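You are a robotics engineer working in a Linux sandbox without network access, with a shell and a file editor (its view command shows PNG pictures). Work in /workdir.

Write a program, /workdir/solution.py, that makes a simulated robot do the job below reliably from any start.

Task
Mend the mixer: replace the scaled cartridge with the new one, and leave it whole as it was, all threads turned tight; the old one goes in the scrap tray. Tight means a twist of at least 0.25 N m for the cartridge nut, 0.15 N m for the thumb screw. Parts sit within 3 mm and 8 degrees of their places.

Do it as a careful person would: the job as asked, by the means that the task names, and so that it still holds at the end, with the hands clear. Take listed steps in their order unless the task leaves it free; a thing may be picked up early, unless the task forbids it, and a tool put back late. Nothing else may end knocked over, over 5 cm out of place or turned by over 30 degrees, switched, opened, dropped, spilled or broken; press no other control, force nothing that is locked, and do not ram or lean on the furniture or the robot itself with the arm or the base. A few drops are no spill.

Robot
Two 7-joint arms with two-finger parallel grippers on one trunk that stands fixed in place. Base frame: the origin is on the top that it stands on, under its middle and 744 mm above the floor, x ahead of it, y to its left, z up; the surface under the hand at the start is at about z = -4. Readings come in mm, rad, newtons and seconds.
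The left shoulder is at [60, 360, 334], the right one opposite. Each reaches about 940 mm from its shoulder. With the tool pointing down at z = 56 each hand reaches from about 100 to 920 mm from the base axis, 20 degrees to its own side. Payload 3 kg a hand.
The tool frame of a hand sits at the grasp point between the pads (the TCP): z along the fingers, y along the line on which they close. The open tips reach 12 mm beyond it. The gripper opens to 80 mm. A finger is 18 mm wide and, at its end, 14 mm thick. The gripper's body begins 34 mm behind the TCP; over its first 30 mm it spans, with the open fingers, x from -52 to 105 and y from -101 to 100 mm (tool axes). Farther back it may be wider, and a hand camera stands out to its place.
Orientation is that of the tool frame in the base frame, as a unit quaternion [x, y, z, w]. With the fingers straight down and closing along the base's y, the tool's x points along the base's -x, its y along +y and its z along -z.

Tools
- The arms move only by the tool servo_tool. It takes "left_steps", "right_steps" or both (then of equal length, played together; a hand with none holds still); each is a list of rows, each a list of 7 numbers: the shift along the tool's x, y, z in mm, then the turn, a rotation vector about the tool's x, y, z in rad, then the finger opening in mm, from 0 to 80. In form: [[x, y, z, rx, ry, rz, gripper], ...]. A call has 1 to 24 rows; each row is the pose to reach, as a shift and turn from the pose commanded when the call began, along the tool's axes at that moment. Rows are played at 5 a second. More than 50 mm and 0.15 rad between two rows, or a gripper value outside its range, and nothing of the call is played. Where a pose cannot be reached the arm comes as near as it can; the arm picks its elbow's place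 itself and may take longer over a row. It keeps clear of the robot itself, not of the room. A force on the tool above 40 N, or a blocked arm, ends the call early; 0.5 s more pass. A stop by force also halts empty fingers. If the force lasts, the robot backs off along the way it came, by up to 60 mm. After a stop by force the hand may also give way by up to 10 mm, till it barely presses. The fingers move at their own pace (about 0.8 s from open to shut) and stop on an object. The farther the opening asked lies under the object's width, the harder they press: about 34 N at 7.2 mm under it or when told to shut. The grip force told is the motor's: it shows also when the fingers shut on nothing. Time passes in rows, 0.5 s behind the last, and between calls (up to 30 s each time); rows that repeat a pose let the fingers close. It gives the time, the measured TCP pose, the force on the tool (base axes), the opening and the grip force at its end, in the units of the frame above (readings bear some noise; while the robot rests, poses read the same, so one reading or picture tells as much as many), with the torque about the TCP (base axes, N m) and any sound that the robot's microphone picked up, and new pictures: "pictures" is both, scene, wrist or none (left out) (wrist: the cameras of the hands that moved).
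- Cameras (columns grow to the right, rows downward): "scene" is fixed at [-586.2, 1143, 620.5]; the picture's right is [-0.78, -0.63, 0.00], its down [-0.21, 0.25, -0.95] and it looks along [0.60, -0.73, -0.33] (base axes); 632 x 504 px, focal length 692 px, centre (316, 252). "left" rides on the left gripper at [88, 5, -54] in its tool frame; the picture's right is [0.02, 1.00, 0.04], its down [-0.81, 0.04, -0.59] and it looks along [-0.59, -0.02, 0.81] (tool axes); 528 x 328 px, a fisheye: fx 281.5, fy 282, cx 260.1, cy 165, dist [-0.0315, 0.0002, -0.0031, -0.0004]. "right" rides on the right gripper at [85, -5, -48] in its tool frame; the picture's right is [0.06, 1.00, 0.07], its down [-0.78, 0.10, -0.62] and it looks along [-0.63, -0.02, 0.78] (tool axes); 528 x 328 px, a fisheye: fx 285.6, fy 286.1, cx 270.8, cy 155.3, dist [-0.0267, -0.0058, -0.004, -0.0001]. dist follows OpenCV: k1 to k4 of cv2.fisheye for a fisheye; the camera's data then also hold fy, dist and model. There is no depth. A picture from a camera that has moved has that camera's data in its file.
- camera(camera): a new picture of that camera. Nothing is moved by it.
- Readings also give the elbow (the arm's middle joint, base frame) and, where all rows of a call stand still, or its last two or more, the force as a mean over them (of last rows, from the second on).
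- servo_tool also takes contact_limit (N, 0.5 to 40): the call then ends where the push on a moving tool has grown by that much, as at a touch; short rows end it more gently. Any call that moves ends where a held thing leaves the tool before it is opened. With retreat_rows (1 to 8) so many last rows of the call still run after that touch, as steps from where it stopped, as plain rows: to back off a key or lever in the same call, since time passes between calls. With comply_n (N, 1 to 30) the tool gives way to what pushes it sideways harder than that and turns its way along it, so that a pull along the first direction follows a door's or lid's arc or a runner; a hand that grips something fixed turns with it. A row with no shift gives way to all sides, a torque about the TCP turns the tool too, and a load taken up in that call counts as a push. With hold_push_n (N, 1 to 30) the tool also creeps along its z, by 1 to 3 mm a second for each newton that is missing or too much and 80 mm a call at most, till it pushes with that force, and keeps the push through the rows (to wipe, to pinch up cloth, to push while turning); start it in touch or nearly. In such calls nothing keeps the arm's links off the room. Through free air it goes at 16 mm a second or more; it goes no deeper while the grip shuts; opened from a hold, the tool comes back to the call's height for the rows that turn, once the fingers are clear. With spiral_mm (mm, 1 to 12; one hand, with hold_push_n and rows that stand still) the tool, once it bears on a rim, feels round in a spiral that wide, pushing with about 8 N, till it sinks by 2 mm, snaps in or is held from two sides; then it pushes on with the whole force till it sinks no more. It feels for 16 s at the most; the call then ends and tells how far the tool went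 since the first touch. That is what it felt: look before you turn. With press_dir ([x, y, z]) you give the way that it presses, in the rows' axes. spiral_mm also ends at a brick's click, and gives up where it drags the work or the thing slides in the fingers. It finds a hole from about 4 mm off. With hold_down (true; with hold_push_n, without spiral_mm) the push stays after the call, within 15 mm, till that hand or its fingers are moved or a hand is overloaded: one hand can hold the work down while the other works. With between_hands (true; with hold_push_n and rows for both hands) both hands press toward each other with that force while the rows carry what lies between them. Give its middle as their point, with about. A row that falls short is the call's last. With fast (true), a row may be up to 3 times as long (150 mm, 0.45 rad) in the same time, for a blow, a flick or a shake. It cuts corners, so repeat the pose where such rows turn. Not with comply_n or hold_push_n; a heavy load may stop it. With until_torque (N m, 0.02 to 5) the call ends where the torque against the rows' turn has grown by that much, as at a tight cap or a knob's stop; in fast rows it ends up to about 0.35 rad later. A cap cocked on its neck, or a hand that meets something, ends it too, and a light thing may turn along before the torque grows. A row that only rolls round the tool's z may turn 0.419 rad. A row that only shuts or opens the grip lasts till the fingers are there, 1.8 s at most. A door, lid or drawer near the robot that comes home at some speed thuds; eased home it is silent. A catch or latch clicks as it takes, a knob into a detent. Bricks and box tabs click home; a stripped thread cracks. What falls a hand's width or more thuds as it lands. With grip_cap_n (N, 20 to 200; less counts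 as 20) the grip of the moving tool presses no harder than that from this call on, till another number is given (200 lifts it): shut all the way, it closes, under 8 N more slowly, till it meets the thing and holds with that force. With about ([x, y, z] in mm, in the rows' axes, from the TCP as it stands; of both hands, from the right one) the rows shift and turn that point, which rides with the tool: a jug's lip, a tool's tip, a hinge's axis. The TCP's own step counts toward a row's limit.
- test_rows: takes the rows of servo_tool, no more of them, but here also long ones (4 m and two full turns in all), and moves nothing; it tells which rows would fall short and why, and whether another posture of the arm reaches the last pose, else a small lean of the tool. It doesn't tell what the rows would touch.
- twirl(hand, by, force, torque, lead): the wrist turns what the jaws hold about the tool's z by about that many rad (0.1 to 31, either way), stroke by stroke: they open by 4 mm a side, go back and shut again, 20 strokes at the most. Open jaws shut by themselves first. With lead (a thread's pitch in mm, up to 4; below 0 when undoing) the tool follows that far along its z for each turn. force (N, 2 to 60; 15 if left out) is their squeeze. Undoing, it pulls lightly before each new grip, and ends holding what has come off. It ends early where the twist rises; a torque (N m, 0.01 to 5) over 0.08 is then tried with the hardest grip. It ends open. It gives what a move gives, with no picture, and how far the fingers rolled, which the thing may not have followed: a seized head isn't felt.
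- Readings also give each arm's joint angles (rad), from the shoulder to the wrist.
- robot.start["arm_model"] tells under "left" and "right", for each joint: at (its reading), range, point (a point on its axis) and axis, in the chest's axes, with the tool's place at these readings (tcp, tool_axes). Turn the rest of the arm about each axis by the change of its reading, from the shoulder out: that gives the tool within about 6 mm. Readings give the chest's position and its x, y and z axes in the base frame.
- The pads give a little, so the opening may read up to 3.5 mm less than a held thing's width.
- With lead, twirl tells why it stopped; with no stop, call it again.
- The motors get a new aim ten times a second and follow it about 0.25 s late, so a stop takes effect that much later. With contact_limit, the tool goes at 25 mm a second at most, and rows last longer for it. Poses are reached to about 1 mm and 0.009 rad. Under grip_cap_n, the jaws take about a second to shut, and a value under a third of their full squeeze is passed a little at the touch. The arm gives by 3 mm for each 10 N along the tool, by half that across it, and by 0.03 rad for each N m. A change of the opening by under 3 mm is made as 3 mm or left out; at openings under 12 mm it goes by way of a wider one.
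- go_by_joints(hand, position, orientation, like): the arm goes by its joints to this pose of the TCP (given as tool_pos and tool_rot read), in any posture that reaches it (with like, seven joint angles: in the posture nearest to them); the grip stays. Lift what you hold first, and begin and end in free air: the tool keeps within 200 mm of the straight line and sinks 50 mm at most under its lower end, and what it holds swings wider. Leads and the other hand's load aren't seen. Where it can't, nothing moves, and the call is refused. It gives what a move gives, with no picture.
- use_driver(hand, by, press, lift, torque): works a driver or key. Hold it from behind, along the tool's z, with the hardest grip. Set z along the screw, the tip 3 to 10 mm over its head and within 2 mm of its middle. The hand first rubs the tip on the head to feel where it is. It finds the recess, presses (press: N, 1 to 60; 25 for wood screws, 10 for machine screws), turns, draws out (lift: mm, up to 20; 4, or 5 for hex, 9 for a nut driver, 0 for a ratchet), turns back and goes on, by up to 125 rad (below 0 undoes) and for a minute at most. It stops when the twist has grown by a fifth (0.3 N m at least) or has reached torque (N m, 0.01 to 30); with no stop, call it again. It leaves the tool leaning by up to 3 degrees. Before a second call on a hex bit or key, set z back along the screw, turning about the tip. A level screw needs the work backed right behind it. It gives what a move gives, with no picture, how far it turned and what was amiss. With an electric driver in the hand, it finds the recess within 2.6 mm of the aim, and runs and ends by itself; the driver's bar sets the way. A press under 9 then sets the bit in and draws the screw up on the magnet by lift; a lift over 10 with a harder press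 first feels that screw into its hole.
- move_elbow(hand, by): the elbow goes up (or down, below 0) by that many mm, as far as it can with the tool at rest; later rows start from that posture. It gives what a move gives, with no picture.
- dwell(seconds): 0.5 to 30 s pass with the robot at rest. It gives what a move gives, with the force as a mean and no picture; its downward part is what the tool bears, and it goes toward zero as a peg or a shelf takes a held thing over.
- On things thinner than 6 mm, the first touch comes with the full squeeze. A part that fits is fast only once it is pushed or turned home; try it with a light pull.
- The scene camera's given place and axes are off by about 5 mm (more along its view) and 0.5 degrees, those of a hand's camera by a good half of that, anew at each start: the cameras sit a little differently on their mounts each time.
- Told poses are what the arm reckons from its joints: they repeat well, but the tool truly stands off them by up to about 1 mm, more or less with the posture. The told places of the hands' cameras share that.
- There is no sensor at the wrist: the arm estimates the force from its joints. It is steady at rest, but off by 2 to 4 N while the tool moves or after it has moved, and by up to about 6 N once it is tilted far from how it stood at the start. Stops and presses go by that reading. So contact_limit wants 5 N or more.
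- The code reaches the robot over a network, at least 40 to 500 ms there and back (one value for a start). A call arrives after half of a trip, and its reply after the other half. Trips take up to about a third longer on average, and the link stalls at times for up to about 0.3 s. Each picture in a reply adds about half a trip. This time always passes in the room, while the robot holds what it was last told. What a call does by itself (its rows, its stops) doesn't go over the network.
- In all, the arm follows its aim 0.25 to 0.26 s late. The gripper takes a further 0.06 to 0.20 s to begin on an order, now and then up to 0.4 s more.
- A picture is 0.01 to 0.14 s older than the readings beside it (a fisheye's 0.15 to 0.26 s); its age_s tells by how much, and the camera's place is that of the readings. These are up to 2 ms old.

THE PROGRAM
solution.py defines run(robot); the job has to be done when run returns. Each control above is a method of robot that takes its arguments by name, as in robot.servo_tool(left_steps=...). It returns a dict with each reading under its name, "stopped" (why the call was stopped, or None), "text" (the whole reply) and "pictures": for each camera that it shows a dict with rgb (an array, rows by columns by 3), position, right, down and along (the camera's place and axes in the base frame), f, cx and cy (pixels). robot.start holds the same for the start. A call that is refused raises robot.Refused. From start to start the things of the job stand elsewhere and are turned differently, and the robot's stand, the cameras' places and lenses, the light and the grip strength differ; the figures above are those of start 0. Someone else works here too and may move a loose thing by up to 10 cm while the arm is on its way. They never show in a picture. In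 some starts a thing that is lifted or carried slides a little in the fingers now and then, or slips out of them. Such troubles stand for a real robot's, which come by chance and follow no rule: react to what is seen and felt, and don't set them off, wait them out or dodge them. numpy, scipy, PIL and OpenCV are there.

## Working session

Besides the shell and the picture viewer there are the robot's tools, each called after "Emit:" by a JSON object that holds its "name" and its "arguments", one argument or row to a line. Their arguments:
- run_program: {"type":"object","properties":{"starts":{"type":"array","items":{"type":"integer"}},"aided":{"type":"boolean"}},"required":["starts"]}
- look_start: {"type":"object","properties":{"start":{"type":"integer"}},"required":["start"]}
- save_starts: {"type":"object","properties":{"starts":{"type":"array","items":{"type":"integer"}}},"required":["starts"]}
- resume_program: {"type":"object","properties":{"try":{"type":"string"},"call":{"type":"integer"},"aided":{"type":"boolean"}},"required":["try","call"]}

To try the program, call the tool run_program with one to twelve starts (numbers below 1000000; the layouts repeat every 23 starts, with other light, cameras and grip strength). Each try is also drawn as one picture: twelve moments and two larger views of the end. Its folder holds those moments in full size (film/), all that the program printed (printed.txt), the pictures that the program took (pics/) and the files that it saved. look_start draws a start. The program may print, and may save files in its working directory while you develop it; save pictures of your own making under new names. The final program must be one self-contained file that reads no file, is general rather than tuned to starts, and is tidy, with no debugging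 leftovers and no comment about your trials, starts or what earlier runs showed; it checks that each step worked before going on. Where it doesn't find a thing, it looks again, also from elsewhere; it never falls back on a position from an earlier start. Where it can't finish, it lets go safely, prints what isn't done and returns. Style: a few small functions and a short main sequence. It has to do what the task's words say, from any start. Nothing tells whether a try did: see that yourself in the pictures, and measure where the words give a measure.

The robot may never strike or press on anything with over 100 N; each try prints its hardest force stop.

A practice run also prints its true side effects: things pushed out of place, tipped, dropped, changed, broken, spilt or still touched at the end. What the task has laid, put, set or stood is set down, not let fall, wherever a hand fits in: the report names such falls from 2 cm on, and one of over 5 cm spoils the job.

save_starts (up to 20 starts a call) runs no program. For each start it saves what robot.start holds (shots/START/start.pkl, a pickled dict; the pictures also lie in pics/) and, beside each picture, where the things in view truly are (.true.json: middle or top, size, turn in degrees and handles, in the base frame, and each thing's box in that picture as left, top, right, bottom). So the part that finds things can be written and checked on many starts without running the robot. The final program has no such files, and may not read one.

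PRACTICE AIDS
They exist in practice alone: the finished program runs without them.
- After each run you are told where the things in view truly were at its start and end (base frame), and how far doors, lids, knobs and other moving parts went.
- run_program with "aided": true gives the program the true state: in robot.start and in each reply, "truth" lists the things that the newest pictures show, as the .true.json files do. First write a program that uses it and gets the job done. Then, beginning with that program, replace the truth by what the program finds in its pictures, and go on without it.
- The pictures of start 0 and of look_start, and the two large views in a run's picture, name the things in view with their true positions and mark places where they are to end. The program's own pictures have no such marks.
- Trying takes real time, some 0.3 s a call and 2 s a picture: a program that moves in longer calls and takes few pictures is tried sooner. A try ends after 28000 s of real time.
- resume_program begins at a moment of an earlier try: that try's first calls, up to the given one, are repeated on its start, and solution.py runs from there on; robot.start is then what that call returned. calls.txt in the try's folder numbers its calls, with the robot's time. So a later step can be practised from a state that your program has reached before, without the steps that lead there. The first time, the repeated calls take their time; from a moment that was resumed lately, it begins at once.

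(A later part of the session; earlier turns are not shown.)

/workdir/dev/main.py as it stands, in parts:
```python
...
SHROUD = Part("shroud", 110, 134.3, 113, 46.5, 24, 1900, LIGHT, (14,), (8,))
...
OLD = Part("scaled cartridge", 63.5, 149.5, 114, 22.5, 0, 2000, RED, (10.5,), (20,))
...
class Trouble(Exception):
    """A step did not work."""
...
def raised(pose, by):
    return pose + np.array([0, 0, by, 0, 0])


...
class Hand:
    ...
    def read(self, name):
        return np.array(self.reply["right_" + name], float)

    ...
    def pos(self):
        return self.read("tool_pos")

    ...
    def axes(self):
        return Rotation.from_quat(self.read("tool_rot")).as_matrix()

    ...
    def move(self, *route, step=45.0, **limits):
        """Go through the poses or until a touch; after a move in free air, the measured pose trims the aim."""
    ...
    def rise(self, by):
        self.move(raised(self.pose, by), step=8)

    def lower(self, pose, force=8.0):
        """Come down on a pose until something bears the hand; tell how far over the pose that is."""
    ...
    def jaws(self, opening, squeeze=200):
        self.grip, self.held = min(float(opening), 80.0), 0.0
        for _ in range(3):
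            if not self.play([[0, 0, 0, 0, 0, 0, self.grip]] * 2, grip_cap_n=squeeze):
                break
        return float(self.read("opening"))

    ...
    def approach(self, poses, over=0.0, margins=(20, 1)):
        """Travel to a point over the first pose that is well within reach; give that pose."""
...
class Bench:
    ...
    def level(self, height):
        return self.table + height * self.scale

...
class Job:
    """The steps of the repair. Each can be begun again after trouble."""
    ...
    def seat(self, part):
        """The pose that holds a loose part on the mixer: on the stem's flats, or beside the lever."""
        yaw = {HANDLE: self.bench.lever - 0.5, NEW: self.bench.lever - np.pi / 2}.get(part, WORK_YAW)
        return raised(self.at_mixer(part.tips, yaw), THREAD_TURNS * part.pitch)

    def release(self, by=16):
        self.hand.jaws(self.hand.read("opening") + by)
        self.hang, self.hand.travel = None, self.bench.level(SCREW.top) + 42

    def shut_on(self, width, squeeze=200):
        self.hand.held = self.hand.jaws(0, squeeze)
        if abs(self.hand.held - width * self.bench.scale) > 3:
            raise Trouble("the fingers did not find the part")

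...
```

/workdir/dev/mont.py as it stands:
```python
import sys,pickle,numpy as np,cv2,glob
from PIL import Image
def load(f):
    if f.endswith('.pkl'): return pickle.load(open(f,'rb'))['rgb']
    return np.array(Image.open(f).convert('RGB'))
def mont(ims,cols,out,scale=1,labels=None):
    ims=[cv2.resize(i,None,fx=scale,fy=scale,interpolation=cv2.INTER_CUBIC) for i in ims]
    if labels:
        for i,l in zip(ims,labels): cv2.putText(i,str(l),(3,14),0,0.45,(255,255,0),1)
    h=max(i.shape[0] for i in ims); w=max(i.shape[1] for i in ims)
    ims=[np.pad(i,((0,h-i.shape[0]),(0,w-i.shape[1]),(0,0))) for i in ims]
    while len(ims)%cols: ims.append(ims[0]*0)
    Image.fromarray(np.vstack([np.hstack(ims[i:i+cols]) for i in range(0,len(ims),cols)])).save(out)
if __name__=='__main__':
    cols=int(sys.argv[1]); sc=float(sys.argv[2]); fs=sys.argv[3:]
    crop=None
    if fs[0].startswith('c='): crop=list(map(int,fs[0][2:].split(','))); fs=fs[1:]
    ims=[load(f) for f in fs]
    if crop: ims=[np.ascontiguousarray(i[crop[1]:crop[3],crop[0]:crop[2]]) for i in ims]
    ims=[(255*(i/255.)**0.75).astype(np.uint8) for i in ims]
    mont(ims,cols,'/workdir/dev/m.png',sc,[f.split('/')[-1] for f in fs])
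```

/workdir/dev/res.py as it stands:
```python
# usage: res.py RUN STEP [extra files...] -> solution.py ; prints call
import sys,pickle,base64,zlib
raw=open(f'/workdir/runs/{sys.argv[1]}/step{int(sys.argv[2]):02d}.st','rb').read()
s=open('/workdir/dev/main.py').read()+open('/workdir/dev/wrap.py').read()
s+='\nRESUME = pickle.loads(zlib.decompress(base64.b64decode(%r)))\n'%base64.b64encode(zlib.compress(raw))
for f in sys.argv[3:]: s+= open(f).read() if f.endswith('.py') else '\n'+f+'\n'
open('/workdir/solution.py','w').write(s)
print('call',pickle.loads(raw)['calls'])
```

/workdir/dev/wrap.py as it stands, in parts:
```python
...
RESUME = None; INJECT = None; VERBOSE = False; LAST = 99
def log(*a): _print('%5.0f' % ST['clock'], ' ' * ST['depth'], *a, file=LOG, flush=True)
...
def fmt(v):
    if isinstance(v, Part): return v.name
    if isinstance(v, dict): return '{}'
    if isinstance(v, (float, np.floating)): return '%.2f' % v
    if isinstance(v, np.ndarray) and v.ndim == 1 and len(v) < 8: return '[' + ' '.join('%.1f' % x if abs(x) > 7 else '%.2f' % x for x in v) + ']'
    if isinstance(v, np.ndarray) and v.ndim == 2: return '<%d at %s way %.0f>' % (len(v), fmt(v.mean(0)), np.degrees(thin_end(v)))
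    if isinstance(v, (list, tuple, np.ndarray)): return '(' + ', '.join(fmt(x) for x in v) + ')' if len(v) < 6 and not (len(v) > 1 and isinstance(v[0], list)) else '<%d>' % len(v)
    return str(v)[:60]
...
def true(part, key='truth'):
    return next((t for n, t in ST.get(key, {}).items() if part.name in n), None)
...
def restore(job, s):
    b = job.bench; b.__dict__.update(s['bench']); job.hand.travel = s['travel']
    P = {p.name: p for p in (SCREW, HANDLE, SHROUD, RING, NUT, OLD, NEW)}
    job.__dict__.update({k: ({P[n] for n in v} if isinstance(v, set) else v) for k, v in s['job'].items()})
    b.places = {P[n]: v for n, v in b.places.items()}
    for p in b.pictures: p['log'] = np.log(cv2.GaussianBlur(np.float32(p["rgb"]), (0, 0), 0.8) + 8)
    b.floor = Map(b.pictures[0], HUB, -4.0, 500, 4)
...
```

```bash
cd /workdir && cut -c1-220 runs/029_start115/log.txt
```

```text
  813  released open 59.2 ff 0.0 F tool [2.77 12.8 -0.94] pos [135.6 162.2 118.6] rel [-0.26 -6.08 1.57] 5
  816  open open 68.8 ff 0.0 F tool [2.50 6.69 -0.46] pos [131.7 160.0 118.8] rel [-0.18 -11.5 1.77] 6
  819  open open 78.4 ff 0.0 F tool [0.70 11.0 -1.47] pos [127.5 157.9 118.7] rel [-0.30 -16.1 1.67] 6
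  821  STOP stopped in row 2 (right hand): the force on the tool passed its limit at 45 N (the readings are from after the stop); th
  821  T stopped in row 2 (right hand): the force on the tool passed its limit at 45 N (the readings are from after the stop); the commanded pose is now the measured one
  821  away 4 open 76.3 ff 0.0 F tool [-1.50 0.83 -0.42] pos [127.6 158.0 118.6] rel [-0.59 -15.1 1.72] 6
  824  STOP stopped in row 9 (right hand): the force on the tool passed its limit at 45 N (the readings are from after the stop); th
  824  T stopped in row 9 (right hand): the force on the tool passed its limit at 45 N (the readings are from after the stop); the commanded pose is now the measured one
  824  away 8 open 78.1 ff 0.1 F tool [-1.89 1.86 -0.74] pos [127.5 157.8 118.4] rel [-0.63 -15.3 0.48] 7
  828  STOP stopped in row 8 (right hand): the force on the tool passed its limit at 41 N (the readings are from after the stop); th
  828  T stopped in row 8 (right hand): the force on the tool passed its limit at 41 N (the readings are from after the stop); the commanded pose is now the measured one
  828  back open 76.9 ff 0.0 F tool [-2.00 -0.18 -1.42] pos [127.5 158.0 118.6] rel [-0.54 -15.2 1.61] 6
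  830  STOP stopped in row 8 (right hand): the force on the tool passed its limit at 42 N (the readings are from after the stop); th
  830  T stopped in row 8 (right hand): the force on the tool passed its limit at 42 N (the readings are from after the stop); the commanded pose is now the measured one
  830  side -4 open 76.0 ff 0.2 F tool [-1.75 -0.49 -0.72] pos [127.7 158.4 118.7] rel [-0.39 -14.8 0.77] 7
  834  side -8 open 80.0 ff 0.0 F tool [-0.26 0.32 -0.50] pos [138.5 171.8 119.2] rel [7.7 1.93 3.26] 0
  836  side -12 open 80.0 ff 0.2 F tool [0.71 -0.33 -0.20] pos [136.8 175.5 119.2] rel [11.8 1.95 3.28] 0
  838  back open 80.0 ff 0.0 F tool [-1.59 0.80 0.19] pos [142.2 165.3 119.5] rel [0.23 2.54 3.50] 0
  842  down 4 open 60.1 ff 0.0 F tool [-0.94 0.12 -0.10] pos [141.6 165.1 115.8] rel [0.32 1.92 -0.19] 0
  844  down 8 open 60.1 ff 0.1 F tool [0.47 -0.77 -1.60] pos [141.5 164.8 111.5] rel [0.10 1.71 -4.49] 0
  846  down 12 open 60.1 ff 0.2 F tool [-1.25 0.08 0.50] pos [141.4 164.7 107.7] rel [0.05 1.60 -8.3] 0
  849  back open 60.1 ff 0.0 F tool [-0.23 -0.00 2.60] pos [142.1 164.6 119.1] rel [-0.35 2.15 3.11] 0
  852  squeeze open 45.6 ff 37.0 F tool [0.41 1.96 -0.59] pos [141.1 164.7 119.2] rel [-0.32 -0.06 3.20] 0
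  854  released open 61.7 ff 0.2 F tool [0.59 0.39 0.00] pos [141.7 165.4 119.1] rel [0.54 2.11 3.11] 0
  856  up open 61.7 ff 0.0 F tool [-0.13 -1.61 0.09] pos [141.8 164.6 139.7] rel [-0.26 1.74 23.7] 0
  856  END
```

```bash
cd /workdir && cp dev/x2.py dev/x2a.py && cat > dev/x2.py <<'EOF'

def _run(robot):
    job = Job(robot); restore(job, RESUME); h = job.hand; ST['part'] = SHROUD
    def show(w):
        h.robot.camera(camera='right'); t = true(SHROUD)
        log(w, 'open', h.read('opening'), 'ff', h.read('finger_force'), 'F tool', fmt(h.axes.T @ h.read('ft_force')), 'pos', fmt(h.pos), 'rel', t and fmt(h.axes.T @ (t['centre'] - h.pos)), t and t['tilt'])
    show('before'); h.jaws(0, 28); show('held'); job.release(); show('released'); h.rise(20); show('up')
EOF
python3 dev/res.py 027_start115 13 dev/x2.py; grep -l "still touched" runs/*/report* 2>/dev/null; ls runs/027_start115 | grep -v pkl | head -40
```

```text
call 413
calls.txt
film
film.png
log.txt
pics
printed.txt
solution.py
step01.st
step02.st
step03.st
step04.st
step05.st
step06.st
step07.st
step08.st
step09.st
step10.st
step11.st
step12.st
step13.st
```

Emit:
{"name": "resume_program", "arguments": {
  "try": "027_start115",
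  "call": 422,
  "aided": true
}}

```text
start 115: the program ran to its end; ended at 799 s after 8 calls; force stops 0; side effects: none; picture: runs/030_start115/film.png
truly, at the start (base frame, mm): new cartridge middle [28.0, 95.0, 38.0], turned 131.0 degrees; mixer handle middle [108.0, 166.0, 138.0], turned -93.0 degrees; tap shroud middle [140.0, 164.0, 115.0], turned -93.0 degrees; scrap top [162.0, -64.0, 0.0], turned -108.0 degrees; leaflet middle [363.0, 435.0, 120.0], turned -81.0 degrees; screw rest middle [201.0, 397.0, 6.0], turned -104.0 degrees
truly, at the end (base frame, mm): mixer handle middle [288.0, 62.0, 6.0], turned -93.0 degrees; cartridge nut middle [140.0, 164.0, 104.0], turned 76.0 degrees; tap shroud middle [324.0, -40.0, 8.0], turned -94.0 degrees; thumb screw middle [320.0, 60.0, 15.0], turned -121.0 degrees; scaled cartridge middle [162.0, -66.0, 42.0], turned -24.0 degrees; scrap top [162.0, -64.0, 0.0], turned -108.0 degrees; scrap tray middle [162.0, -64.0, 12.0], turned -108.0 degrees
```

```bash
cd /workdir && cut -c1-220 runs/030_start115/log.txt
```

```text
    0  before open 65.1 ff 0.0 F tool [-0.52 -0.79 -1.60] pos [324.6 -40.2 11.5] rel [-0.43 0.47 3.50] 0
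  794  held open 45.3 ff 25.6 F tool [-0.26 0.32 -0.60] pos [324.5 -40.1 11.6] rel [-0.30 0.41 3.60] 0
  796  released open 61.4 ff 0.1 F tool [-0.30 0.41 -0.50] pos [324.5 -40.1 11.6] rel [-0.30 0.41 3.60] 0
  798  up open 61.4 ff 0.1 F tool [0.04 -0.09 0.50] pos [324.1 -40.5 31.0] rel [-0.52 -0.16 23.0] 0
  798  END
```

```bash
cd /workdir && cat > dev/x2.py <<'EOF'

def _run(robot):
    job = Job(robot); restore(job, RESUME); h = job.hand; ST['part'] = SHROUD; b = job.bench; part = SHROUD
    def show(w):
        h.robot.camera(camera='right'); t = true(SHROUD)
        log(w, 'open', h.read('opening'), 'ff', h.read('finger_force'), 'F tool', fmt(h.axes.T @ h.read('ft_force')), 'pos', fmt(h.pos), 'rel', t and fmt(h.axes.T @ (t['centre'] - h.pos)), t and t['tilt'], (h.reply.get('stopped') or '')[:100])
    job.shut_on(part.width, 28); job.hang = 15; h.travel = b.level(OLD.top) + 31; pose = job.seat(part)
    h.approach([pose], h.travel - pose[2]); show('over')
    for k in range(3):
        h.move(raised(pose, -9), step=2, contact_limit=10); show('lower')
    job.release(); show('released')
    for k in range(24):
        if np.linalg.norm(h.pos[:2] - pose[:2]) > 3: log('STUCK'); break
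        yaw = 2.0 + 0.13 * k % 1.0 - 0.5
        h.move([*pose[:2], pose[2] + 1.5, yaw, 0], step=8); job.shut_on(part.width, 200 if k % 2 else 28); show('grip')
        h.rise(8); h.lower(np.array([*pose[:3], yaw, 0]), 10); job.release(); show('released')
EOF
python3 dev/res.py 027_start115 13 dev/x2.py; grep -c "" runs/0*/log.txt | wc -l; grep -l "feel -> -1[0-9]" runs/*/log.txt
```

```text
call 413
67
runs/024_start143/log.txt
runs/027_start115/log.txt
```

Emit:
{"name": "resume_program", "arguments": {
  "try": "027_start115",
  "call": 422,
  "aided": true
}}

```text
start 115: the program ran to its end; ended at 1060 s after 188 calls; force stops 0; side effects: none; picture: runs/031_start115/film.png
truly, at the start (base frame, mm): new cartridge middle [28.0, 95.0, 38.0], turned 131.0 degrees; mixer handle middle [108.0, 166.0, 138.0], turned -93.0 degrees; tap shroud middle [140.0, 164.0, 115.0], turned -93.0 degrees; scrap top [162.0, -64.0, 0.0], turned -108.0 degrees; leaflet middle [363.0, 435.0, 120.0], turned -81.0 degrees; screw rest middle [201.0, 397.0, 6.0], turned -104.0 degrees
truly, at the end (base frame, mm): new cartridge middle [140.0, 165.0, 100.0], turned 87.0 degrees; limiter ring middle [140.0, 165.0, 118.0], turned -93.0 degrees; mixer handle middle [288.0, 62.0, 6.0], turned -93.0 degrees; tap shroud middle [140.0, 164.0, 116.0], turned -90.0 degrees; scaled cartridge middle [162.0, -66.0, 42.0], turned -24.0 degrees; scrap top [162.0, -64.0, 0.0], turned -108.0 degrees; scrap tray middle [162.0, -64.0, 12.0], turned -108.0 degrees; screw rest middle [201.0, 397.0, 6.0], turned -104.0 degrees; leaflet middle [363.0, 435.0, 120.0], turned -81.0 degrees
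```

```bash
cd /workdir && cut -c1-230 runs/031_start115/log.txt | grep -v "lower ->" | head -40
```

```text
  801  over open 45.0 ff 25.5 F tool [-0.82 -0.37 -0.70] pos [141.2 165.3 171.6] rel [0.19 0.30 3.60] 0 
  810  lower open 45.0 ff 25.5 F tool [1.16 1.08 -1.80] pos [140.6 164.6 119.8] rel [-0.62 0.37 3.80] 0 stopped in row 6 (right hand): the force on the tool changed by as much as was asked; the commanded 
  812  lower open 45.0 ff 24.9 F tool [0.84 -0.16 0.40] pos [140.6 164.6 119.8] rel [-0.62 0.37 3.80] 0 stopped in row 4 (right hand): the force on the tool changed by as much as was asked; the commanded 
  814  lower open 45.0 ff 25.3 F tool [1.10 -0.71 -0.70] pos [140.6 164.6 119.8] rel [-0.62 0.37 3.80] 0 stopped in row 4 (right hand): the force on the tool changed by as much as was asked; the commanded 
  816  released open 61.1 ff 0.0 F tool [0.10 -0.94 -0.00] pos [140.5 164.6 119.7] rel [0.75 -0.21 3.70] 0 
  821  grip open 45.6 ff 26.0 F tool [-0.74 -0.54 0.70] pos [140.8 164.4 119.5] rel [0.40 -0.23 3.50] 0 
  828  released open 61.7 ff 0.0 F tool [-2.11 -0.04 -0.69] pos [140.6 164.6 119.5] rel [-0.41 -0.36 3.50] 0 
  832  grip open 45.3 ff 36.8 F tool [-0.20 -1.62 -0.00] pos [140.3 164.0 119.2] rel [-1.03 0.23 2.19] 2 
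  838  released open 61.1 ff 0.0 F tool [-0.56 -0.64 0.20] pos [140.2 164.0 118.4] rel [0.04 -0.80 2.40] 0 
  842  grip open 45.3 ff 26.3 F tool [-0.96 -0.28 -0.41] pos [140.5 164.1 118.7] rel [-0.01 0.51 2.70] 0 
  848  released open 61.4 ff 0.1 F tool [0.64 -0.18 1.10] pos [140.4 164.7 118.4] rel [-0.38 0.34 2.40] 0 
  851  grip open 45.6 ff 36.7 F tool [-0.57 -0.19 0.00] pos [140.6 164.1 119.0] rel [-1.03 0.29 3.00] 0 
  856  released open 60.8 ff 0.0 F tool [0.44 -0.38 0.40] pos [140.4 163.6 127.5] rel [-1.42 -0.05 11.5] 0 
  860  grip open 45.0 ff 26.2 F tool [-0.22 0.67 -1.60] pos [140.5 164.0 119.5] rel [-1.11 0.02 3.50] 0 
  867  released open 61.1 ff 0.0 F tool [-0.41 -0.31 -0.60] pos [141.2 163.3 119.3] rel [-0.70 -0.13 3.30] 0 
  871  grip open 45.3 ff 36.7 F tool [0.75 0.49 -0.60] pos [140.7 164.0 119.3] rel [0.18 -0.25 3.30] 0 
  877  released open 61.4 ff 0.0 F tool [-0.95 -0.38 -0.10] pos [141.0 164.1 119.3] rel [-1.29 0.34 3.31] 0 
  881  grip open 45.6 ff 26.1 F tool [-0.60 -0.38 0.49] pos [140.4 163.8 119.3] rel [-1.19 -0.50 3.29] 0 
  887  released open 61.7 ff 0.0 F tool [-0.39 -0.46 -0.90] pos [140.9 163.9 119.1] rel [-1.44 -0.05 3.09] 0 
  891  grip open 45.3 ff 36.7 F tool [0.34 0.23 0.20] pos [140.6 164.1 119.3] rel [-1.06 -0.24 3.30] 0 
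  898  released open 61.4 ff 0.1 F tool [0.39 -0.61 -0.20] pos [140.8 164.5 119.5] rel [-0.94 0.15 3.50] 0 
  903  grip open 45.6 ff 26.1 F tool [-0.70 0.12 -0.20] pos [140.4 164.5 118.7] rel [-0.49 0.40 2.70] 0 
  909  released open 61.7 ff 0.1 F tool [-0.51 -0.19 0.50] pos [140.3 164.9 118.8] rel [-0.10 0.29 2.80] 0 
  912  grip open 45.3 ff 36.7 F tool [-1.34 -1.74 -0.49] pos [140.4 163.5 118.8] rel [-1.52 0.26 2.80] 0 
  918  released open 61.1 ff 0.1 F tool [-0.21 0.08 -0.50] pos [140.4 163.7 118.6] rel [-1.33 0.28 2.60] 0 
  923  grip open 45.3 ff 26.2 F tool [-0.63 0.06 0.50] pos [140.1 164.8 119.5] rel [0.77 0.28 3.50] 0 
  929  released open 61.4 ff 0.2 F tool [0.45 -0.61 -1.10] pos [140.1 165.1 119.4] rel [0.08 0.12 3.40] 0 
  933  grip open 45.6 ff 36.8 F tool [0.33 -0.30 -0.60] pos [140.2 163.8 119.5] rel [-0.25 0.11 3.50] 0 
  940  released open 61.7 ff 0.0 F tool [-0.52 0.23 -0.90] pos [140.4 164.0 119.4] rel [-0.13 0.38 3.40] 0 
  944  grip open 45.3 ff 25.5 F tool [-0.08 -0.49 -0.20] pos [140.5 164.1 118.8] rel [-0.17 0.47 2.80] 0 
  950  released open 61.4 ff 0.0 F tool [-0.09 0.41 -1.30] pos [140.6 164.1 119.1] rel [-1.10 0.09 3.09] 0 
  954  grip open 45.3 ff 37.3 F tool [-0.90 -0.64 -0.10] pos [140.4 164.4 119.1] rel [0.09 0.57 3.10] 0 
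  960  released open 61.1 ff 0.1 F tool [-0.04 -0.65 -1.90] pos [140.3 164.3 119.0] rel [0.07 0.43 3.00] 0 
  964  grip open 45.6 ff 26.0 F tool [-0.31 -0.70 -0.10] pos [140.9 163.8 119.1] rel [-0.76 0.52 3.10] 0 
  970  released open 61.7 ff 0.1 F tool [0.14 -0.15 0.20] pos [140.7 164.2 119.0] rel [-1.06 -0.03 3.00] 0 
  974  grip open 45.3 ff 37.2 F tool [-0.17 0.27 0.20] pos [140.5 164.2 119.0] rel [-0.89 -0.29 3.00] 0 
  979  released open 61.4 ff 0.1 F tool [0.86 -0.06 -0.50] pos [140.5 164.5 118.6] rel [-0.70 -0.06 2.60] 0 
  984  grip open 45.6 ff 25.5 F tool [0.79 0.81 0.10] pos [140.6 164.4 119.5] rel [-0.58 -0.41 3.50] 0 
  990  released open 61.7 ff 0.2 F tool [-1.48 -1.22 -0.50] pos [140.4 164.7 119.1] rel [-0.30 0.40 3.10] 0 
  994  grip open 45.3 ff 36.4 F tool [-0.48 -0.87 -1.10] pos [140.0 163.7 119.3] rel [-1.30 -0.19 3.30] 0 
```

```bash
cd /workdir && cp dev/x2.py dev/x2b.py && cat > dev/x2.py <<'EOF'

def _run(robot):
    job = Job(robot); restore(job, RESUME); h = job.hand; ST['part'] = SHROUD
    def show(w):
        h.robot.camera(camera='right'); t = true(SHROUD)
        log(w, 'open', h.read('opening'), 'ff', h.read('finger_force'), 'F tool', fmt(h.axes.T @ h.read('ft_force')), 'pos', fmt(h.pos), 'rel', t and fmt(h.axes.T @ (t['centre'] - h.pos)), t and t['tilt'])
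    log(robot.start['text'][:200]); show('held'); job.release(); show('released'); h.rise(20); show('up')
EOF
python3 dev/res.py 027_start115 13 dev/x2.py; grep -h "TRUE done shroud" runs/0[12]*/log.txt | awk '{print}' | grep -E "rel \[[-0-9.]+ [-0-9.]+ [0-9]\.[0-9]+\]" | cut -c1-150; grep -lE "TRUE done shroud.*rel \[[-0-9.]+ [-0-9.]+ [0-9]\.[0-9]+\]" runs/*/log.txt; grep -h "TRUE done shroud" runs/0[12]*/log.txt | wc -l
```

```text
call 413
  286  TRUE done shroud [337.0, -48.0, 56.0] yaw -45.0 tilt 1 [44.0, 68.0] rel [0.15 -8.0 3.40] p10
  872  TRUE done shroud [152.0, 170.0, 165.0] yaw -93.0 tilt 2 [153.0, 178.0] rel [-0.14 -12.9 3.25] [140.5 164.4 168.6 2.00 0.00] p38
runs/021_start139/log.txt
runs/027_start115/log.txt
33
```

Emit:
{"name": "resume_program", "arguments": {
  "try": "027_start115",
  "call": 428,
  "aided": true
}}

```text
start 115: the program ran to its end; ended at 812 s after 6 calls; force stops 0; side effects: mt dome is still touched; picture: runs/032_start115/film.png
truly, at the start (base frame, mm): new cartridge middle [28.0, 95.0, 38.0], turned 131.0 degrees; mixer handle middle [108.0, 166.0, 138.0], turned -93.0 degrees; tap shroud middle [140.0, 164.0, 115.0], turned -93.0 degrees; scrap top [162.0, -64.0, 0.0], turned -108.0 degrees; leaflet middle [363.0, 435.0, 120.0], turned -81.0 degrees; screw rest middle [201.0, 397.0, 6.0], turned -104.0 degrees
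truly, at the end (base frame, mm): limiter ring middle [140.0, 165.0, 118.0], turned -93.0 degrees; mixer handle middle [288.0, 62.0, 6.0], turned -93.0 degrees; cartridge nut middle [140.0, 164.0, 104.0], turned 76.0 degrees; tap shroud middle [148.0, 168.0, 142.0], turned -94.0 degrees; thumb screw middle [320.0, 60.0, 15.0], turned -121.0 degrees; scaled cartridge middle [162.0, -66.0, 42.0], turned -24.0 degrees; scrap top [162.0, -64.0, 0.0], turned -108.0 degrees; scrap tray middle [162.0, -64.0, 12.0], turned -108.0 degrees; screw rest middle [201.0, 397.0, 6.0], turned -104.0 degrees; leaflet middle [363.0, 435.0, 120.0], turned -81.0 degrees
```

```bash
cd /workdir && cut -c1-230 runs/032_start115/log.txt
```

```text
    0  clock: 807.0
left_tool_pos: [-105.6, 939.6, 576.7]
left_tool_rot: [-0.624, 0.782, -0.001, -0.001]
left_ft_force: [-0.2, -0.6, -1.4]
left_wrist_torque: [0.16, -0.02, -0.08]
left_opening: 80.0
left_fing
    0  held open 45.0 ff 25.8 F tool [-0.45 -0.21 -1.10] pos [140.8 164.0 124.6] rel [0.09 -0.19 3.60] 0
  810  released open 59.5 ff 0.0 F tool [-0.59 10.2 3.08] pos [135.9 162.1 122.2] rel [-0.06 -6.77 2.14] 5
  812  up open 61.1 ff 0.0 F tool [-1.30 -0.05 0.60] pos [141.1 164.4 144.9] rel [-0.40 -7.8 2.89] 1
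  812  END
```

Emit:
{"name": "resume_program", "arguments": {
  "try": "027_start115",
  "call": 423,
  "aided": true
}}

```text
start 115: the program ran to its end; ended at 798 s after 6 calls; force stops 0; side effects: mt dome is still touched; picture: runs/033_start115/film.png
truly, at the start (base frame, mm): new cartridge middle [28.0, 95.0, 38.0], turned 131.0 degrees; mixer handle middle [108.0, 166.0, 138.0], turned -93.0 degrees; tap shroud middle [140.0, 164.0, 115.0], turned -93.0 degrees; scrap top [162.0, -64.0, 0.0], turned -108.0 degrees; leaflet middle [363.0, 435.0, 120.0], turned -81.0 degrees; screw rest middle [201.0, 397.0, 6.0], turned -104.0 degrees
truly, at the end (base frame, mm): mixer handle middle [288.0, 62.0, 6.0], turned -93.0 degrees; cartridge nut middle [140.0, 164.0, 104.0], turned 76.0 degrees; tap shroud middle [332.0, -36.0, 28.0], turned -94.0 degrees; thumb screw middle [320.0, 60.0, 15.0], turned -121.0 degrees; scaled cartridge middle [162.0, -66.0, 42.0], turned -24.0 degrees; scrap top [162.0, -64.0, 0.0], turned -108.0 degrees; scrap tray middle [162.0, -64.0, 12.0], turned -108.0 degrees
```

```bash
cd /workdir && cut -c1-230 runs/033_start115/log.txt | tail -4; grep -B3 -A8 "held shroud" runs/021_start139/log.txt | cut -c1-200 | head -14;  python3 dev/mont.py 1 5 c=130,190,420,300 runs/033_start115/p003*
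```

```text
    0  held open 45.0 ff 25.8 F tool [-0.87 -0.73 -0.20] pos [324.6 -40.1 11.7] rel [0.07 -0.41 3.70] 0
  796  released open 61.1 ff 0.0 F tool [-0.96 -0.55 -0.30] pos [324.6 -40.1 11.7] rel [-0.63 -8.4 3.69] 1
  798  up open 61.1 ff 0.1 F tool [-0.78 -0.47 0.90] pos [324.4 -40.1 31.1] rel [-0.54 -8.6 3.08] 1
  798  END
  253  take_off shroud
  255     move_elbow [0.492 0.443 0.398] [0.792, 0.405, 0.136] [-0.40 0.10 0.20]
  267   grasp -> [164.2 115.9 113.7 2.10 0.00] 
  267   TRUE held shroud [164.0, 116.0, 110.0] yaw -97.0 tilt 0 [98.0, 121.0] rel [-0.04 0.08 3.40] p9
  270   NOTE ['heard: pop']
  271    move_elbow [0.929 0.072 0.424] [0.929, 0.073, 0.424] [0.00 0.10 -0.20]
  282   lower -> -0.04 
  286  TRUE done shroud [337.0, -48.0, 56.0] yaw -45.0 tilt 1 [44.0, 68.0] rel [0.15 -8.0 3.40] p10
  286  take_off limiter ring
  299     TROUBLE in shut_on the fingers did not find the part [164.2 115.9 122.4 2.10 0.00] open 46.8
  299  FAILED Trouble('the fingers did not find the part')  every row is in reach
  302   move_elbow [0.845 0.222 0.49 ] [0.843, 0.229, 0.487] [3.00 2.00 -0.60]
```

View /workdir/dev/m.png

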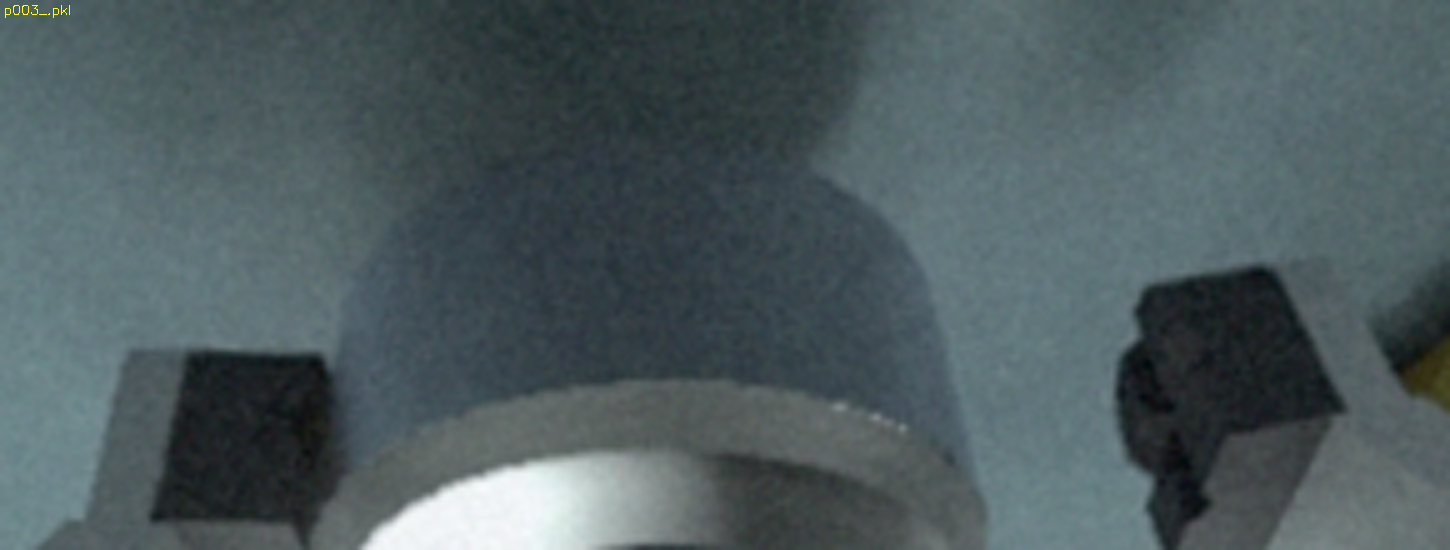

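```bash
cd /workdir && cat > dev/x2.py <<'EOF'

def _run(robot):
    job = Job(robot); restore(job, RESUME); h = job.hand; ST['part'] = SHROUD; b = job.bench; part = SHROUD
    pose = h.pose.copy(); rng = np.random.default_rng(1); stat = {}
    def free():
        p = h.pose.copy(); pull = h.pos - p[:3]; pull[2] = 0
        if np.linalg.norm(pull) < 3: return 0
        away = -pull / np.linalg.norm(pull)
        for k, side in enumerate((1, -1) * 3):
            goal = p + np.array([*(3 * away + 14 * side * h.axes[:, 0]), 0, 0])
            h.move(goal, step=3, contact_limit=38)
            log('  try', side, fmt(h.pos - goal[:3]))
            h.move(p, step=3, contact_limit=38)
            if np.linalg.norm(h.pos[:2] - p[:2]) < 2: log('FREED', k); return 1
        log('NOT FREED'); raise Trouble('x')
    job.release(); free()
    for k in range(450):
        yaw = 2.0 + rng.uniform(-0.2, 0.2); mode = k % 3
        h.move([*pose[:2] + rng.uniform(-0.7, 0.7, 2), pose[2] + rng.uniform(-1, 1), yaw, 0], step=8)
        if mode == 2:
            h.jaws(48); h.jaws(44); h.jaws(41)
        else: h.jaws(0, (28, 200)[mode])
        o, f = h.read('opening'), h.read('finger_force')
        h.jaws(rng.uniform(62, 68)); s = free()
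        if s or k < 6: log(k, 'mode', mode, 'stuck', s, o, f, fmt(h.pose))
        stat.setdefault(mode, []).append(s)
    log({m: (sum(v), len(v)) for m, v in stat.items()})
EOF
python3 dev/res.py 027_start115 13 dev/x2.py
```

```text
call 413
```

Emit:
{"name": "resume_program", "arguments": {
  "try": "027_start115",
  "call": 430,
  "aided": true
}}

```text
start 115: the program ran to its end; ended at 3377 s after 1664 calls; force stops 4, the hardest at 48 N; side effects: none; picture: runs/034_start115/film.png
truly, at the start (base frame, mm): new cartridge middle [28.0, 95.0, 38.0], turned 131.0 degrees; mixer handle middle [108.0, 166.0, 138.0], turned -93.0 degrees; tap shroud middle [140.0, 164.0, 115.0], turned -93.0 degrees; scrap top [162.0, -64.0, 0.0], turned -108.0 degrees; leaflet middle [363.0, 435.0, 120.0], turned -81.0 degrees; screw rest middle [201.0, 397.0, 6.0], turned -104.0 degrees
truly, at the end (base frame, mm): new cartridge middle [141.0, 165.0, 100.0], turned 87.0 degrees; limiter ring middle [141.0, 165.0, 118.0], turned -60.0 degrees; mixer handle middle [288.0, 62.0, 6.0], turned -93.0 degrees; tap shroud middle [140.0, 164.0, 116.0], turned -171.0 degrees; thumb screw middle [320.0, 60.0, 15.0], turned -121.0 degrees; scaled cartridge middle [162.0, -66.0, 42.0], turned -24.0 degrees; scrap top [162.0, -64.0, 0.0], turned -108.0 degrees; scrap tray middle [162.0, -64.0, 12.0], turned -108.0 degrees; screw rest middle [201.0, 397.0, 6.0], turned -104.0 degrees; leaflet middle [363.0, 435.0, 120.0], turned -81.0 degrees
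```

```bash
cd /workdir && cut -c1-150 runs/034_start115/log.txt | tail -60
```

```text
  815    try 1 [-13.2 7.7 0.43]
  818  STOP stopped in row 5 (right hand): the force on the tool passed its limit at 47 N (the readings are from after the stop); th
  818    try -1 [-1.96 -16.8 -1.17]
  822  STOP stopped in row 5 (right hand): the force on the tool passed its limit at 43 N (the readings are from after the stop); th
  822    try 1 [-14.0 7.7 -0.37]
  825  STOP stopped in row 5 (right hand): the force on the tool passed its limit at 48 N (the readings are from after the stop); th
  825    try -1 [-1.77 -16.9 -0.72]
  828  STOP stopped in row 5 (right hand): the force on the tool passed its limit at 41 N (the readings are from after the stop); th
  828    try 1 [-13.4 8.0 -0.71]
  832    try -1 [0.51 0.12 0.25]
  834  FREED 5
  838  0 mode 0 stuck 0 44.6 25.5 [141.2 164.0 120.6 2.00 0.00]
  843  1 mode 1 stuck 0 44.6 37.2 [141.1 164.4 119.8 1.97 0.00]
  850  2 mode 2 stuck 0 45.0 21.7 [140.7 164.3 120.3 2.10 0.00]
  855  3 mode 0 stuck 0 44.6 25.3 [140.1 164.4 119.1 1.98 0.00]
  860  4 mode 1 stuck 0 44.6 36.7 [140.3 164.5 120.7 2.10 0.00]
  867  5 mode 2 stuck 0 45.0 18.6 [140.7 164.2 119.0 2.09 0.00]
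 3377  {0: (0, 150), 1: (0, 150), 2: (0, 150)}
 3377  END
```

```bash
cd /workdir && cp dev/x2.py dev/x2c.py && cat > dev/x2.py <<'EOF'

def _run(robot):
    job = Job(robot); restore(job, RESUME); h = job.hand; ST['part'] = SHROUD; b = job.bench; part = SHROUD
    pose = h.pose.copy(); rng = np.random.default_rng(1); os_ = []
    for k in range(200):
        if k > 20: h.move([*pose[:2] + rng.uniform(-0.5, 0.5, 2), pose[2] + rng.uniform(-0.3, 0.3), 2.0 + rng.uniform(-0.02, 0.02), 0], step=8)
        h.jaws(0, 28); os_.append(float(h.read('opening'))); h.jaws(65.06)
        if k % 10 == 9:
            h.robot.camera(camera='right'); t = true(SHROUD); rel = h.axes.T @ (t['centre'] - h.pos); log(k, fmt(rel), t['yaw'], os_[-10:])
            if abs(rel[1]) > 5: break
EOF
python3 dev/res.py 027_start115 13 dev/x2.py
```

```text
call 413
```

Emit:
{"name": "resume_program", "arguments": {
  "try": "027_start115",
  "call": 422,
  "aided": true
}}

```text
start 115: the program ran to its end; ended at 829 s after 22 calls; force stops 0; side effects: mt dome is still touched; picture: runs/035_start115/film.png
truly, at the start (base frame, mm): new cartridge middle [28.0, 95.0, 38.0], turned 131.0 degrees; mixer handle middle [108.0, 166.0, 138.0], turned -93.0 degrees; tap shroud middle [140.0, 164.0, 115.0], turned -93.0 degrees; scrap top [162.0, -64.0, 0.0], turned -108.0 degrees; leaflet middle [363.0, 435.0, 120.0], turned -81.0 degrees; screw rest middle [201.0, 397.0, 6.0], turned -104.0 degrees
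truly, at the end (base frame, mm): mixer handle middle [288.0, 62.0, 6.0], turned -93.0 degrees; cartridge nut middle [140.0, 164.0, 104.0], turned 76.0 degrees; tap shroud middle [333.0, -36.0, 8.0], turned -94.0 degrees; scaled cartridge middle [162.0, -66.0, 42.0], turned -24.0 degrees; scrap top [162.0, -64.0, 0.0], turned -108.0 degrees; scrap tray middle [162.0, -64.0, 12.0], turned -108.0 degrees
```

```bash
cd /workdir && cut -c1-150 runs/035_start115/log.txt | tail -60
```

```text
  828  9 [-0.23 -9.6 3.58] -94.0 [45.3, 45.3, 45.3, 45.3, 45.3, 45.3, 45.3, 45.3, 45.3, 45.3]
  828  END
```

```bash
cd /workdir && cat > dev/x2.py <<'EOF'

def _run(robot):
    job = Job(robot); restore(job, RESUME); h = job.hand; ST['part'] = SHROUD; b = job.bench; part = SHROUD
    pose = h.pose.copy(); rng = np.random.default_rng(1); os_ = []
    for mode in ((48, 44, 41), (48, 44, 0), (48, 0), (0,)):
      for k in range(40):
        for o in mode: h.jaws(o, 28)
        os_.append((float(h.read('opening')), float(h.read('finger_force')))); h.jaws(65.06)
        if k % 5 == 4 or mode == (0,):
            h.robot.camera(camera='right'); t = true(SHROUD); rel = h.axes.T @ (t['centre'] - h.pos)
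            if k == 39 or abs(rel[1]) > 5: log(mode, k, fmt(rel), t['yaw'], os_[-5:])
            if abs(rel[1]) > 5: return
EOF
python3 dev/res.py 027_start115 13 dev/x2.py
```

```text
call 413
```

Emit:
{"name": "resume_program", "arguments": {
  "try": "027_start115",
  "call": 422,
  "aided": true
}}

```text
start 115: the program ran to its end; ended at 885 s after 64 calls; force stops 0; side effects: mt dome is still touched; picture: runs/036_start115/film.png
truly, at the start (base frame, mm): new cartridge middle [28.0, 95.0, 38.0], turned 131.0 degrees; mixer handle middle [108.0, 166.0, 138.0], turned -93.0 degrees; tap shroud middle [140.0, 164.0, 115.0], turned -93.0 degrees; scrap top [162.0, -64.0, 0.0], turned -108.0 degrees; leaflet middle [363.0, 435.0, 120.0], turned -81.0 degrees; screw rest middle [201.0, 397.0, 6.0], turned -104.0 degrees
truly, at the end (base frame, mm): mixer handle middle [288.0, 62.0, 6.0], turned -93.0 degrees; cartridge nut middle [140.0, 164.0, 104.0], turned 76.0 degrees; tap shroud middle [333.0, -36.0, 8.0], turned -94.0 degrees; scaled cartridge middle [162.0, -66.0, 42.0], turned -24.0 degrees; scrap top [162.0, -64.0, 0.0], turned -108.0 degrees; scrap tray middle [162.0, -64.0, 12.0], turned -108.0 degrees
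```

```bash
cd /workdir && cut -c1-150 runs/036_start115/log.txt | tail -60
```

```text
  884  (48, 44, 41) 14 [0.05 -9.7 3.50] -94.0 [(45.3, 21.6), (45.3, 21.8), (45.3, 22.0), (45.3, 21.4), (45.3, 22.7)]
  884  END
```

```bash
cd /workdir && cat > dev/x2.py <<'EOF'

def _run(robot):
    job = Job(robot); restore(job, RESUME); h = job.hand; ST['part'] = SHROUD; b = job.bench; part = SHROUD
    pose = h.pose.copy(); rng = np.random.default_rng(1); os_ = []
    def rel():
        h.robot.camera(camera='right'); t = true(SHROUD); return h.axes.T @ (t['centre'] - h.pos)
    for dz, dyaw in ((6, 0), (4, 0), (2, 0), (1, 0), (-1, 0), (0.5, 0), (0, 0.1), (0, -0.1), (0, 0.04), (0, -0.04), (0, 0)):
      h.move(pose + [0, 0, dz, dyaw, 0], step=2)
      for k in range(30):
        h.jaws(0, 28); os_.append(float(h.read('opening'))); h.jaws(65.06)
        if k % 10 == 9:
            r = rel()
            if k == 29 or abs(r[1]) > 5: log(dz, dyaw, k, fmt(r), true(SHROUD)['yaw'], os_[-5:])
            if abs(r[1]) > 5: break
      if abs(r[1]) > 5:
          p = h.pose.copy()
          h.move(raised(p, -14), step=1.5, contact_limit=35); log('pressed', fmt(h.pos), fmt(rel()))
          h.move(raised(p, 10), step=3); log('up', fmt(rel()))
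          return
EOF
python3 dev/res.py 027_start115 13 dev/x2.py
```

```text
call 413
```

Emit:
{"name": "resume_program", "arguments": {
  "try": "027_start115",
  "call": 422,
  "aided": true
}}

```text
start 115: the program ran to its end; ended at 838 s after 28 calls; force stops 0; side effects: none; picture: runs/037_start115/film.png
truly, at the start (base frame, mm): new cartridge middle [28.0, 95.0, 38.0], turned 131.0 degrees; mixer handle middle [108.0, 166.0, 138.0], turned -93.0 degrees; tap shroud middle [140.0, 164.0, 115.0], turned -93.0 degrees; scrap top [162.0, -64.0, 0.0], turned -108.0 degrees; leaflet middle [363.0, 435.0, 120.0], turned -81.0 degrees; screw rest middle [201.0, 397.0, 6.0], turned -104.0 degrees
truly, at the end (base frame, mm): mixer handle middle [288.0, 62.0, 6.0], turned -93.0 degrees; cartridge nut middle [140.0, 164.0, 104.0], turned 76.0 degrees; tap shroud middle [316.0, -45.0, 8.0], turned -99.0 degrees; thumb screw middle [320.0, 60.0, 15.0], turned -121.0 degrees; scaled cartridge middle [162.0, -66.0, 42.0], turned -24.0 degrees; scrap top [162.0, -64.0, 0.0], turned -108.0 degrees; scrap tray middle [162.0, -64.0, 12.0], turned -108.0 degrees
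```

```bash
cd /workdir && cut -c1-150 runs/037_start115/log.txt | tail -60
```

```text
  830  6 0 9 [2.41 10.2 9.1] -99.0 [44.6, 44.6, 44.6, 44.6, 44.6]
  834  pressed [324.1 -40.2 8.4] [0.97 9.4 0.43]
  837  up [0.73 9.3 19.6]
  837  END
```

```bash
cd /workdir && cat > dev/x2.py <<'EOF'

def _run(robot):
    job = Job(robot); restore(job, RESUME); h = job.hand; ST['part'] = SHROUD; b = job.bench; part = SHROUD
    pose = h.pose.copy(); rng = np.random.default_rng(1); stat = {}; n = 0
    def see():
        r = robot.r.camera(camera='right'); t = next(t for t in r['truth'] if 'shroud' in t['name']); return t, h.axes.T @ (t['centre'] - h.pos)
    place = pose[:2]
    for k in range(240):
        dz = (0, 4, 7)[k % 3]; cap = (20, 200)[k // 3 % 2]
        p = np.array([*place, pose[2] + dz, 2.0 + rng.uniform(-0.3, 0.3), 0])
        h.move(p, step=8); h.jaws(0, cap); o = h.read('opening'); h.jaws(65); t, r = see()
        stuck = abs(r[1]) > 5; stat.setdefault((dz, cap), []).append(int(stuck))
        if stuck:
            n += 1; log(k, 'STUCK', dz, cap, o, fmt(r), 'relyaw %.1f' % (np.degrees(p[3]) - t['yaw']))
            for j in range(6):
                if (n + j) % 2:
                    h.move(raised(p, -14), step=1.5, contact_limit=35); w = 'press'
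                else:
                    h.move(raised(p, -3), p + [0, 0, -3, 0, 0.25], p + [0, 0, -3, 0, -0.25], step=2, contact_limit=38); w = 'lean'
                h.move(raised(p, 12), step=4); t, r2 = see(); free = t['foot_top_z'][0] < -2
                log('   ', w, 'FREE' if free else 'no', fmt(r2), t['tilt'])
                if free: break
            else: break
            h.move(raised(p, 30), step=8); h.move([*t['centre'][:2], *h.pose[2:]], step=8)
        place = np.array(t['centre'][:2])
    log({m: (sum(v), len(v)) for m, v in stat.items()})
EOF
python3 dev/res.py 027_start115 13 dev/x2.py
```

```text
call 413
```

Emit:
{"name": "resume_program", "arguments": {
  "try": "027_start115",
  "call": 422,
  "aided": true
}}

```text
start 115: the program ran to its end; ended at 1370 s after 400 calls; force stops 2, the hardest at 40 N; side effects: mt dome is still touched; picture: runs/038_start115/film.png
truly, at the start (base frame, mm): new cartridge middle [28.0, 95.0, 38.0], turned 131.0 degrees; mixer handle middle [108.0, 166.0, 138.0], turned -93.0 degrees; tap shroud middle [140.0, 164.0, 115.0], turned -93.0 degrees; scrap top [162.0, -64.0, 0.0], turned -108.0 degrees; leaflet middle [363.0, 435.0, 120.0], turned -81.0 degrees; screw rest middle [201.0, 397.0, 6.0], turned -104.0 degrees
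truly, at the end (base frame, mm): mixer handle middle [288.0, 62.0, 6.0], turned -93.0 degrees; cartridge nut middle [140.0, 164.0, 104.0], turned 76.0 degrees; tap shroud middle [333.0, -33.0, 21.0], turned -92.0 degrees; thumb screw middle [320.0, 60.0, 15.0], turned -121.0 degrees; scaled cartridge middle [162.0, -66.0, 42.0], turned -24.0 degrees; scrap top [162.0, -64.0, 0.0], turned -108.0 degrees; scrap tray middle [162.0, -64.0, 12.0], turned -108.0 degrees
```

```bash
cd /workdir && cut -c1-150 runs/038_start115/log.txt | tail -70
```

```text
  964  STOP stopped in row 1 (right hand): the force on the tool passed its limit at 40 N (the readings are from after the stop); th
 1051  STOP stopped in row 1 (right hand): the force on the tool passed its limit at 40 N (the readings are from after the stop); th
 1327  93 STUCK 0 200 44.6 [-0.26 9.6 3.53] relyaw 189.6
 1332      press no [-0.16 10.2 3.31] 3
 1340      lean no [0.04 10.0 3.29] 3
 1347      press no [-0.03 9.7 3.71] 3
 1354      lean no [-0.18 9.7 2.68] 3
 1361      press no [0.64 9.7 2.95] 2
 1369      lean no [-0.00 10.2 2.74] 2
 1369  {(0, 20): (0, 16), (4, 20): (0, 16), (7, 20): (0, 16), (0, 200): (1, 16), (4, 200): (0, 15), (7, 200): (0, 15)}
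 1369  END
```

```bash
cd /workdir && cp dev/x2.py dev/x2d.py && cat > dev/x2.py <<'EOF'

def _run(robot):
    job = Job(robot); restore(job, RESUME); h = job.hand; ST['part'] = SHROUD; b = job.bench; part = SHROUD
    pose = h.pose.copy(); out = []
    def see():
        r = robot.r.camera(camera='right'); t = next(t for t in r['truth'] if 'shroud' in t['name']); return t, h.axes.T @ (t['centre'] - h.pos)
    t, r = see()
    for a in np.arange(150, 235, 1.5):
        p = np.array([*pose[:3], np.radians(a + t['yaw']), 0]); y0 = t['yaw']
        h.move(p, step=8); o = []
        for _ in range(2):
            h.jaws(0, 20); o.append(float(h.read('opening'))); h.jaws(0, 200); o.append(float(h.read('opening'))); h.jaws(60)
        t, r = see(); log(a, o, 'turned', t['yaw'] - y0, 'y %.1f' % r[1])
        if abs(r[1]) > 5: break
EOF
python3 dev/res.py 027_start115 13 dev/x2.py
```

```text
call 413
```

Emit:
{"name": "resume_program", "arguments": {
  "try": "027_start115",
  "call": 422,
  "aided": true
}}

```text
start 115: the program ran to its end; ended at 956 s after 114 calls; force stops 0; side effects: mt dome is still touched; picture: runs/039_start115/film.png
truly, at the start (base frame, mm): new cartridge middle [28.0, 95.0, 38.0], turned 131.0 degrees; mixer handle middle [108.0, 166.0, 138.0], turned -93.0 degrees; tap shroud middle [140.0, 164.0, 115.0], turned -93.0 degrees; scrap top [162.0, -64.0, 0.0], turned -108.0 degrees; leaflet middle [363.0, 435.0, 120.0], turned -81.0 degrees; screw rest middle [201.0, 397.0, 6.0], turned -104.0 degrees
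truly, at the end (base frame, mm): mixer handle middle [288.0, 62.0, 6.0], turned -93.0 degrees; cartridge nut middle [140.0, 164.0, 104.0], turned 76.0 degrees; tap shroud middle [332.0, -43.0, 8.0], turned -94.0 degrees; scaled cartridge middle [162.0, -66.0, 42.0], turned -24.0 degrees; scrap top [162.0, -64.0, 0.0], turned -108.0 degrees; scrap tray middle [162.0, -64.0, 12.0], turned -108.0 degrees
```

```bash
cd /workdir && cut -c7-150 runs/039_start115/log.txt | tail -70
```

```text
 150.0 [45.3, 45.3, 45.3, 45.3] turned 0.0 y -0.1
 151.5 [45.3, 45.3, 45.3, 45.3] turned 0.0 y -0.1
 153.0 [45.6, 45.6, 45.6, 45.6] turned 0.0 y -0.1
 154.5 [45.6, 45.6, 45.6, 45.6] turned 0.0 y -0.2
 156.0 [45.3, 45.0, 45.3, 45.0] turned 0.0 y 0.5
 157.5 [45.3, 45.3, 45.3, 45.3] turned 0.0 y 0.6
 159.0 [45.6, 45.3, 45.6, 45.3] turned 0.0 y 0.5
 160.5 [45.3, 45.3, 45.3, 45.3] turned 0.0 y 0.6
 162.0 [45.3, 45.3, 45.3, 45.3] turned 0.0 y 0.6
 163.5 [45.3, 45.0, 45.3, 45.0] turned 0.0 y 0.6
 165.0 [45.0, 45.0, 45.0, 45.0] turned -1.0 y 0.4
 166.5 [45.0, 45.0, 45.0, 45.0] turned 0.0 y -0.5
 168.0 [45.0, 44.6, 45.0, 44.6] turned 0.0 y 0.3
 169.5 [45.0, 45.0, 45.0, 45.0] turned 0.0 y -7.9
 END
```

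```bash
cd /workdir && cat > dev/x2.py <<'EOF'

def _run(robot):
    job = Job(robot); restore(job, RESUME); h = job.hand; ST['part'] = SHROUD; b = job.bench; part = SHROUD
    pose = h.pose.copy(); out = []; rng = np.random.default_rng(0)
    def see():
        r = robot.r.camera(camera='right'); t = next(t for t in r['truth'] if 'shroud' in t['name']); return t, h.axes.T @ (t['centre'] - h.pos)
    t, r = see()
    for a in [180 + s * d for d in range(0, 9) for s in (1, -1)]:
        y0 = t['yaw']; o = []
        for _ in range(5):
            h.move(np.array([*pose[:3] + rng.uniform(-0.6, 0.6, 3), np.radians(a + t['yaw'] + rng.uniform(-.5, .5)), 0]), step=8)
            for _ in range(3): h.jaws(0, 28); o.append(float(h.read('opening'))); h.jaws(60)
        t, r = see(); log(a, '%.2f' % np.mean(o), min(o), 'turned', t['yaw'] - y0, 'y %.1f' % r[1])
        if abs(r[1]) > 5: break
EOF
python3 dev/res.py 027_start115 13 dev/x2.py
```

```text
call 413
```

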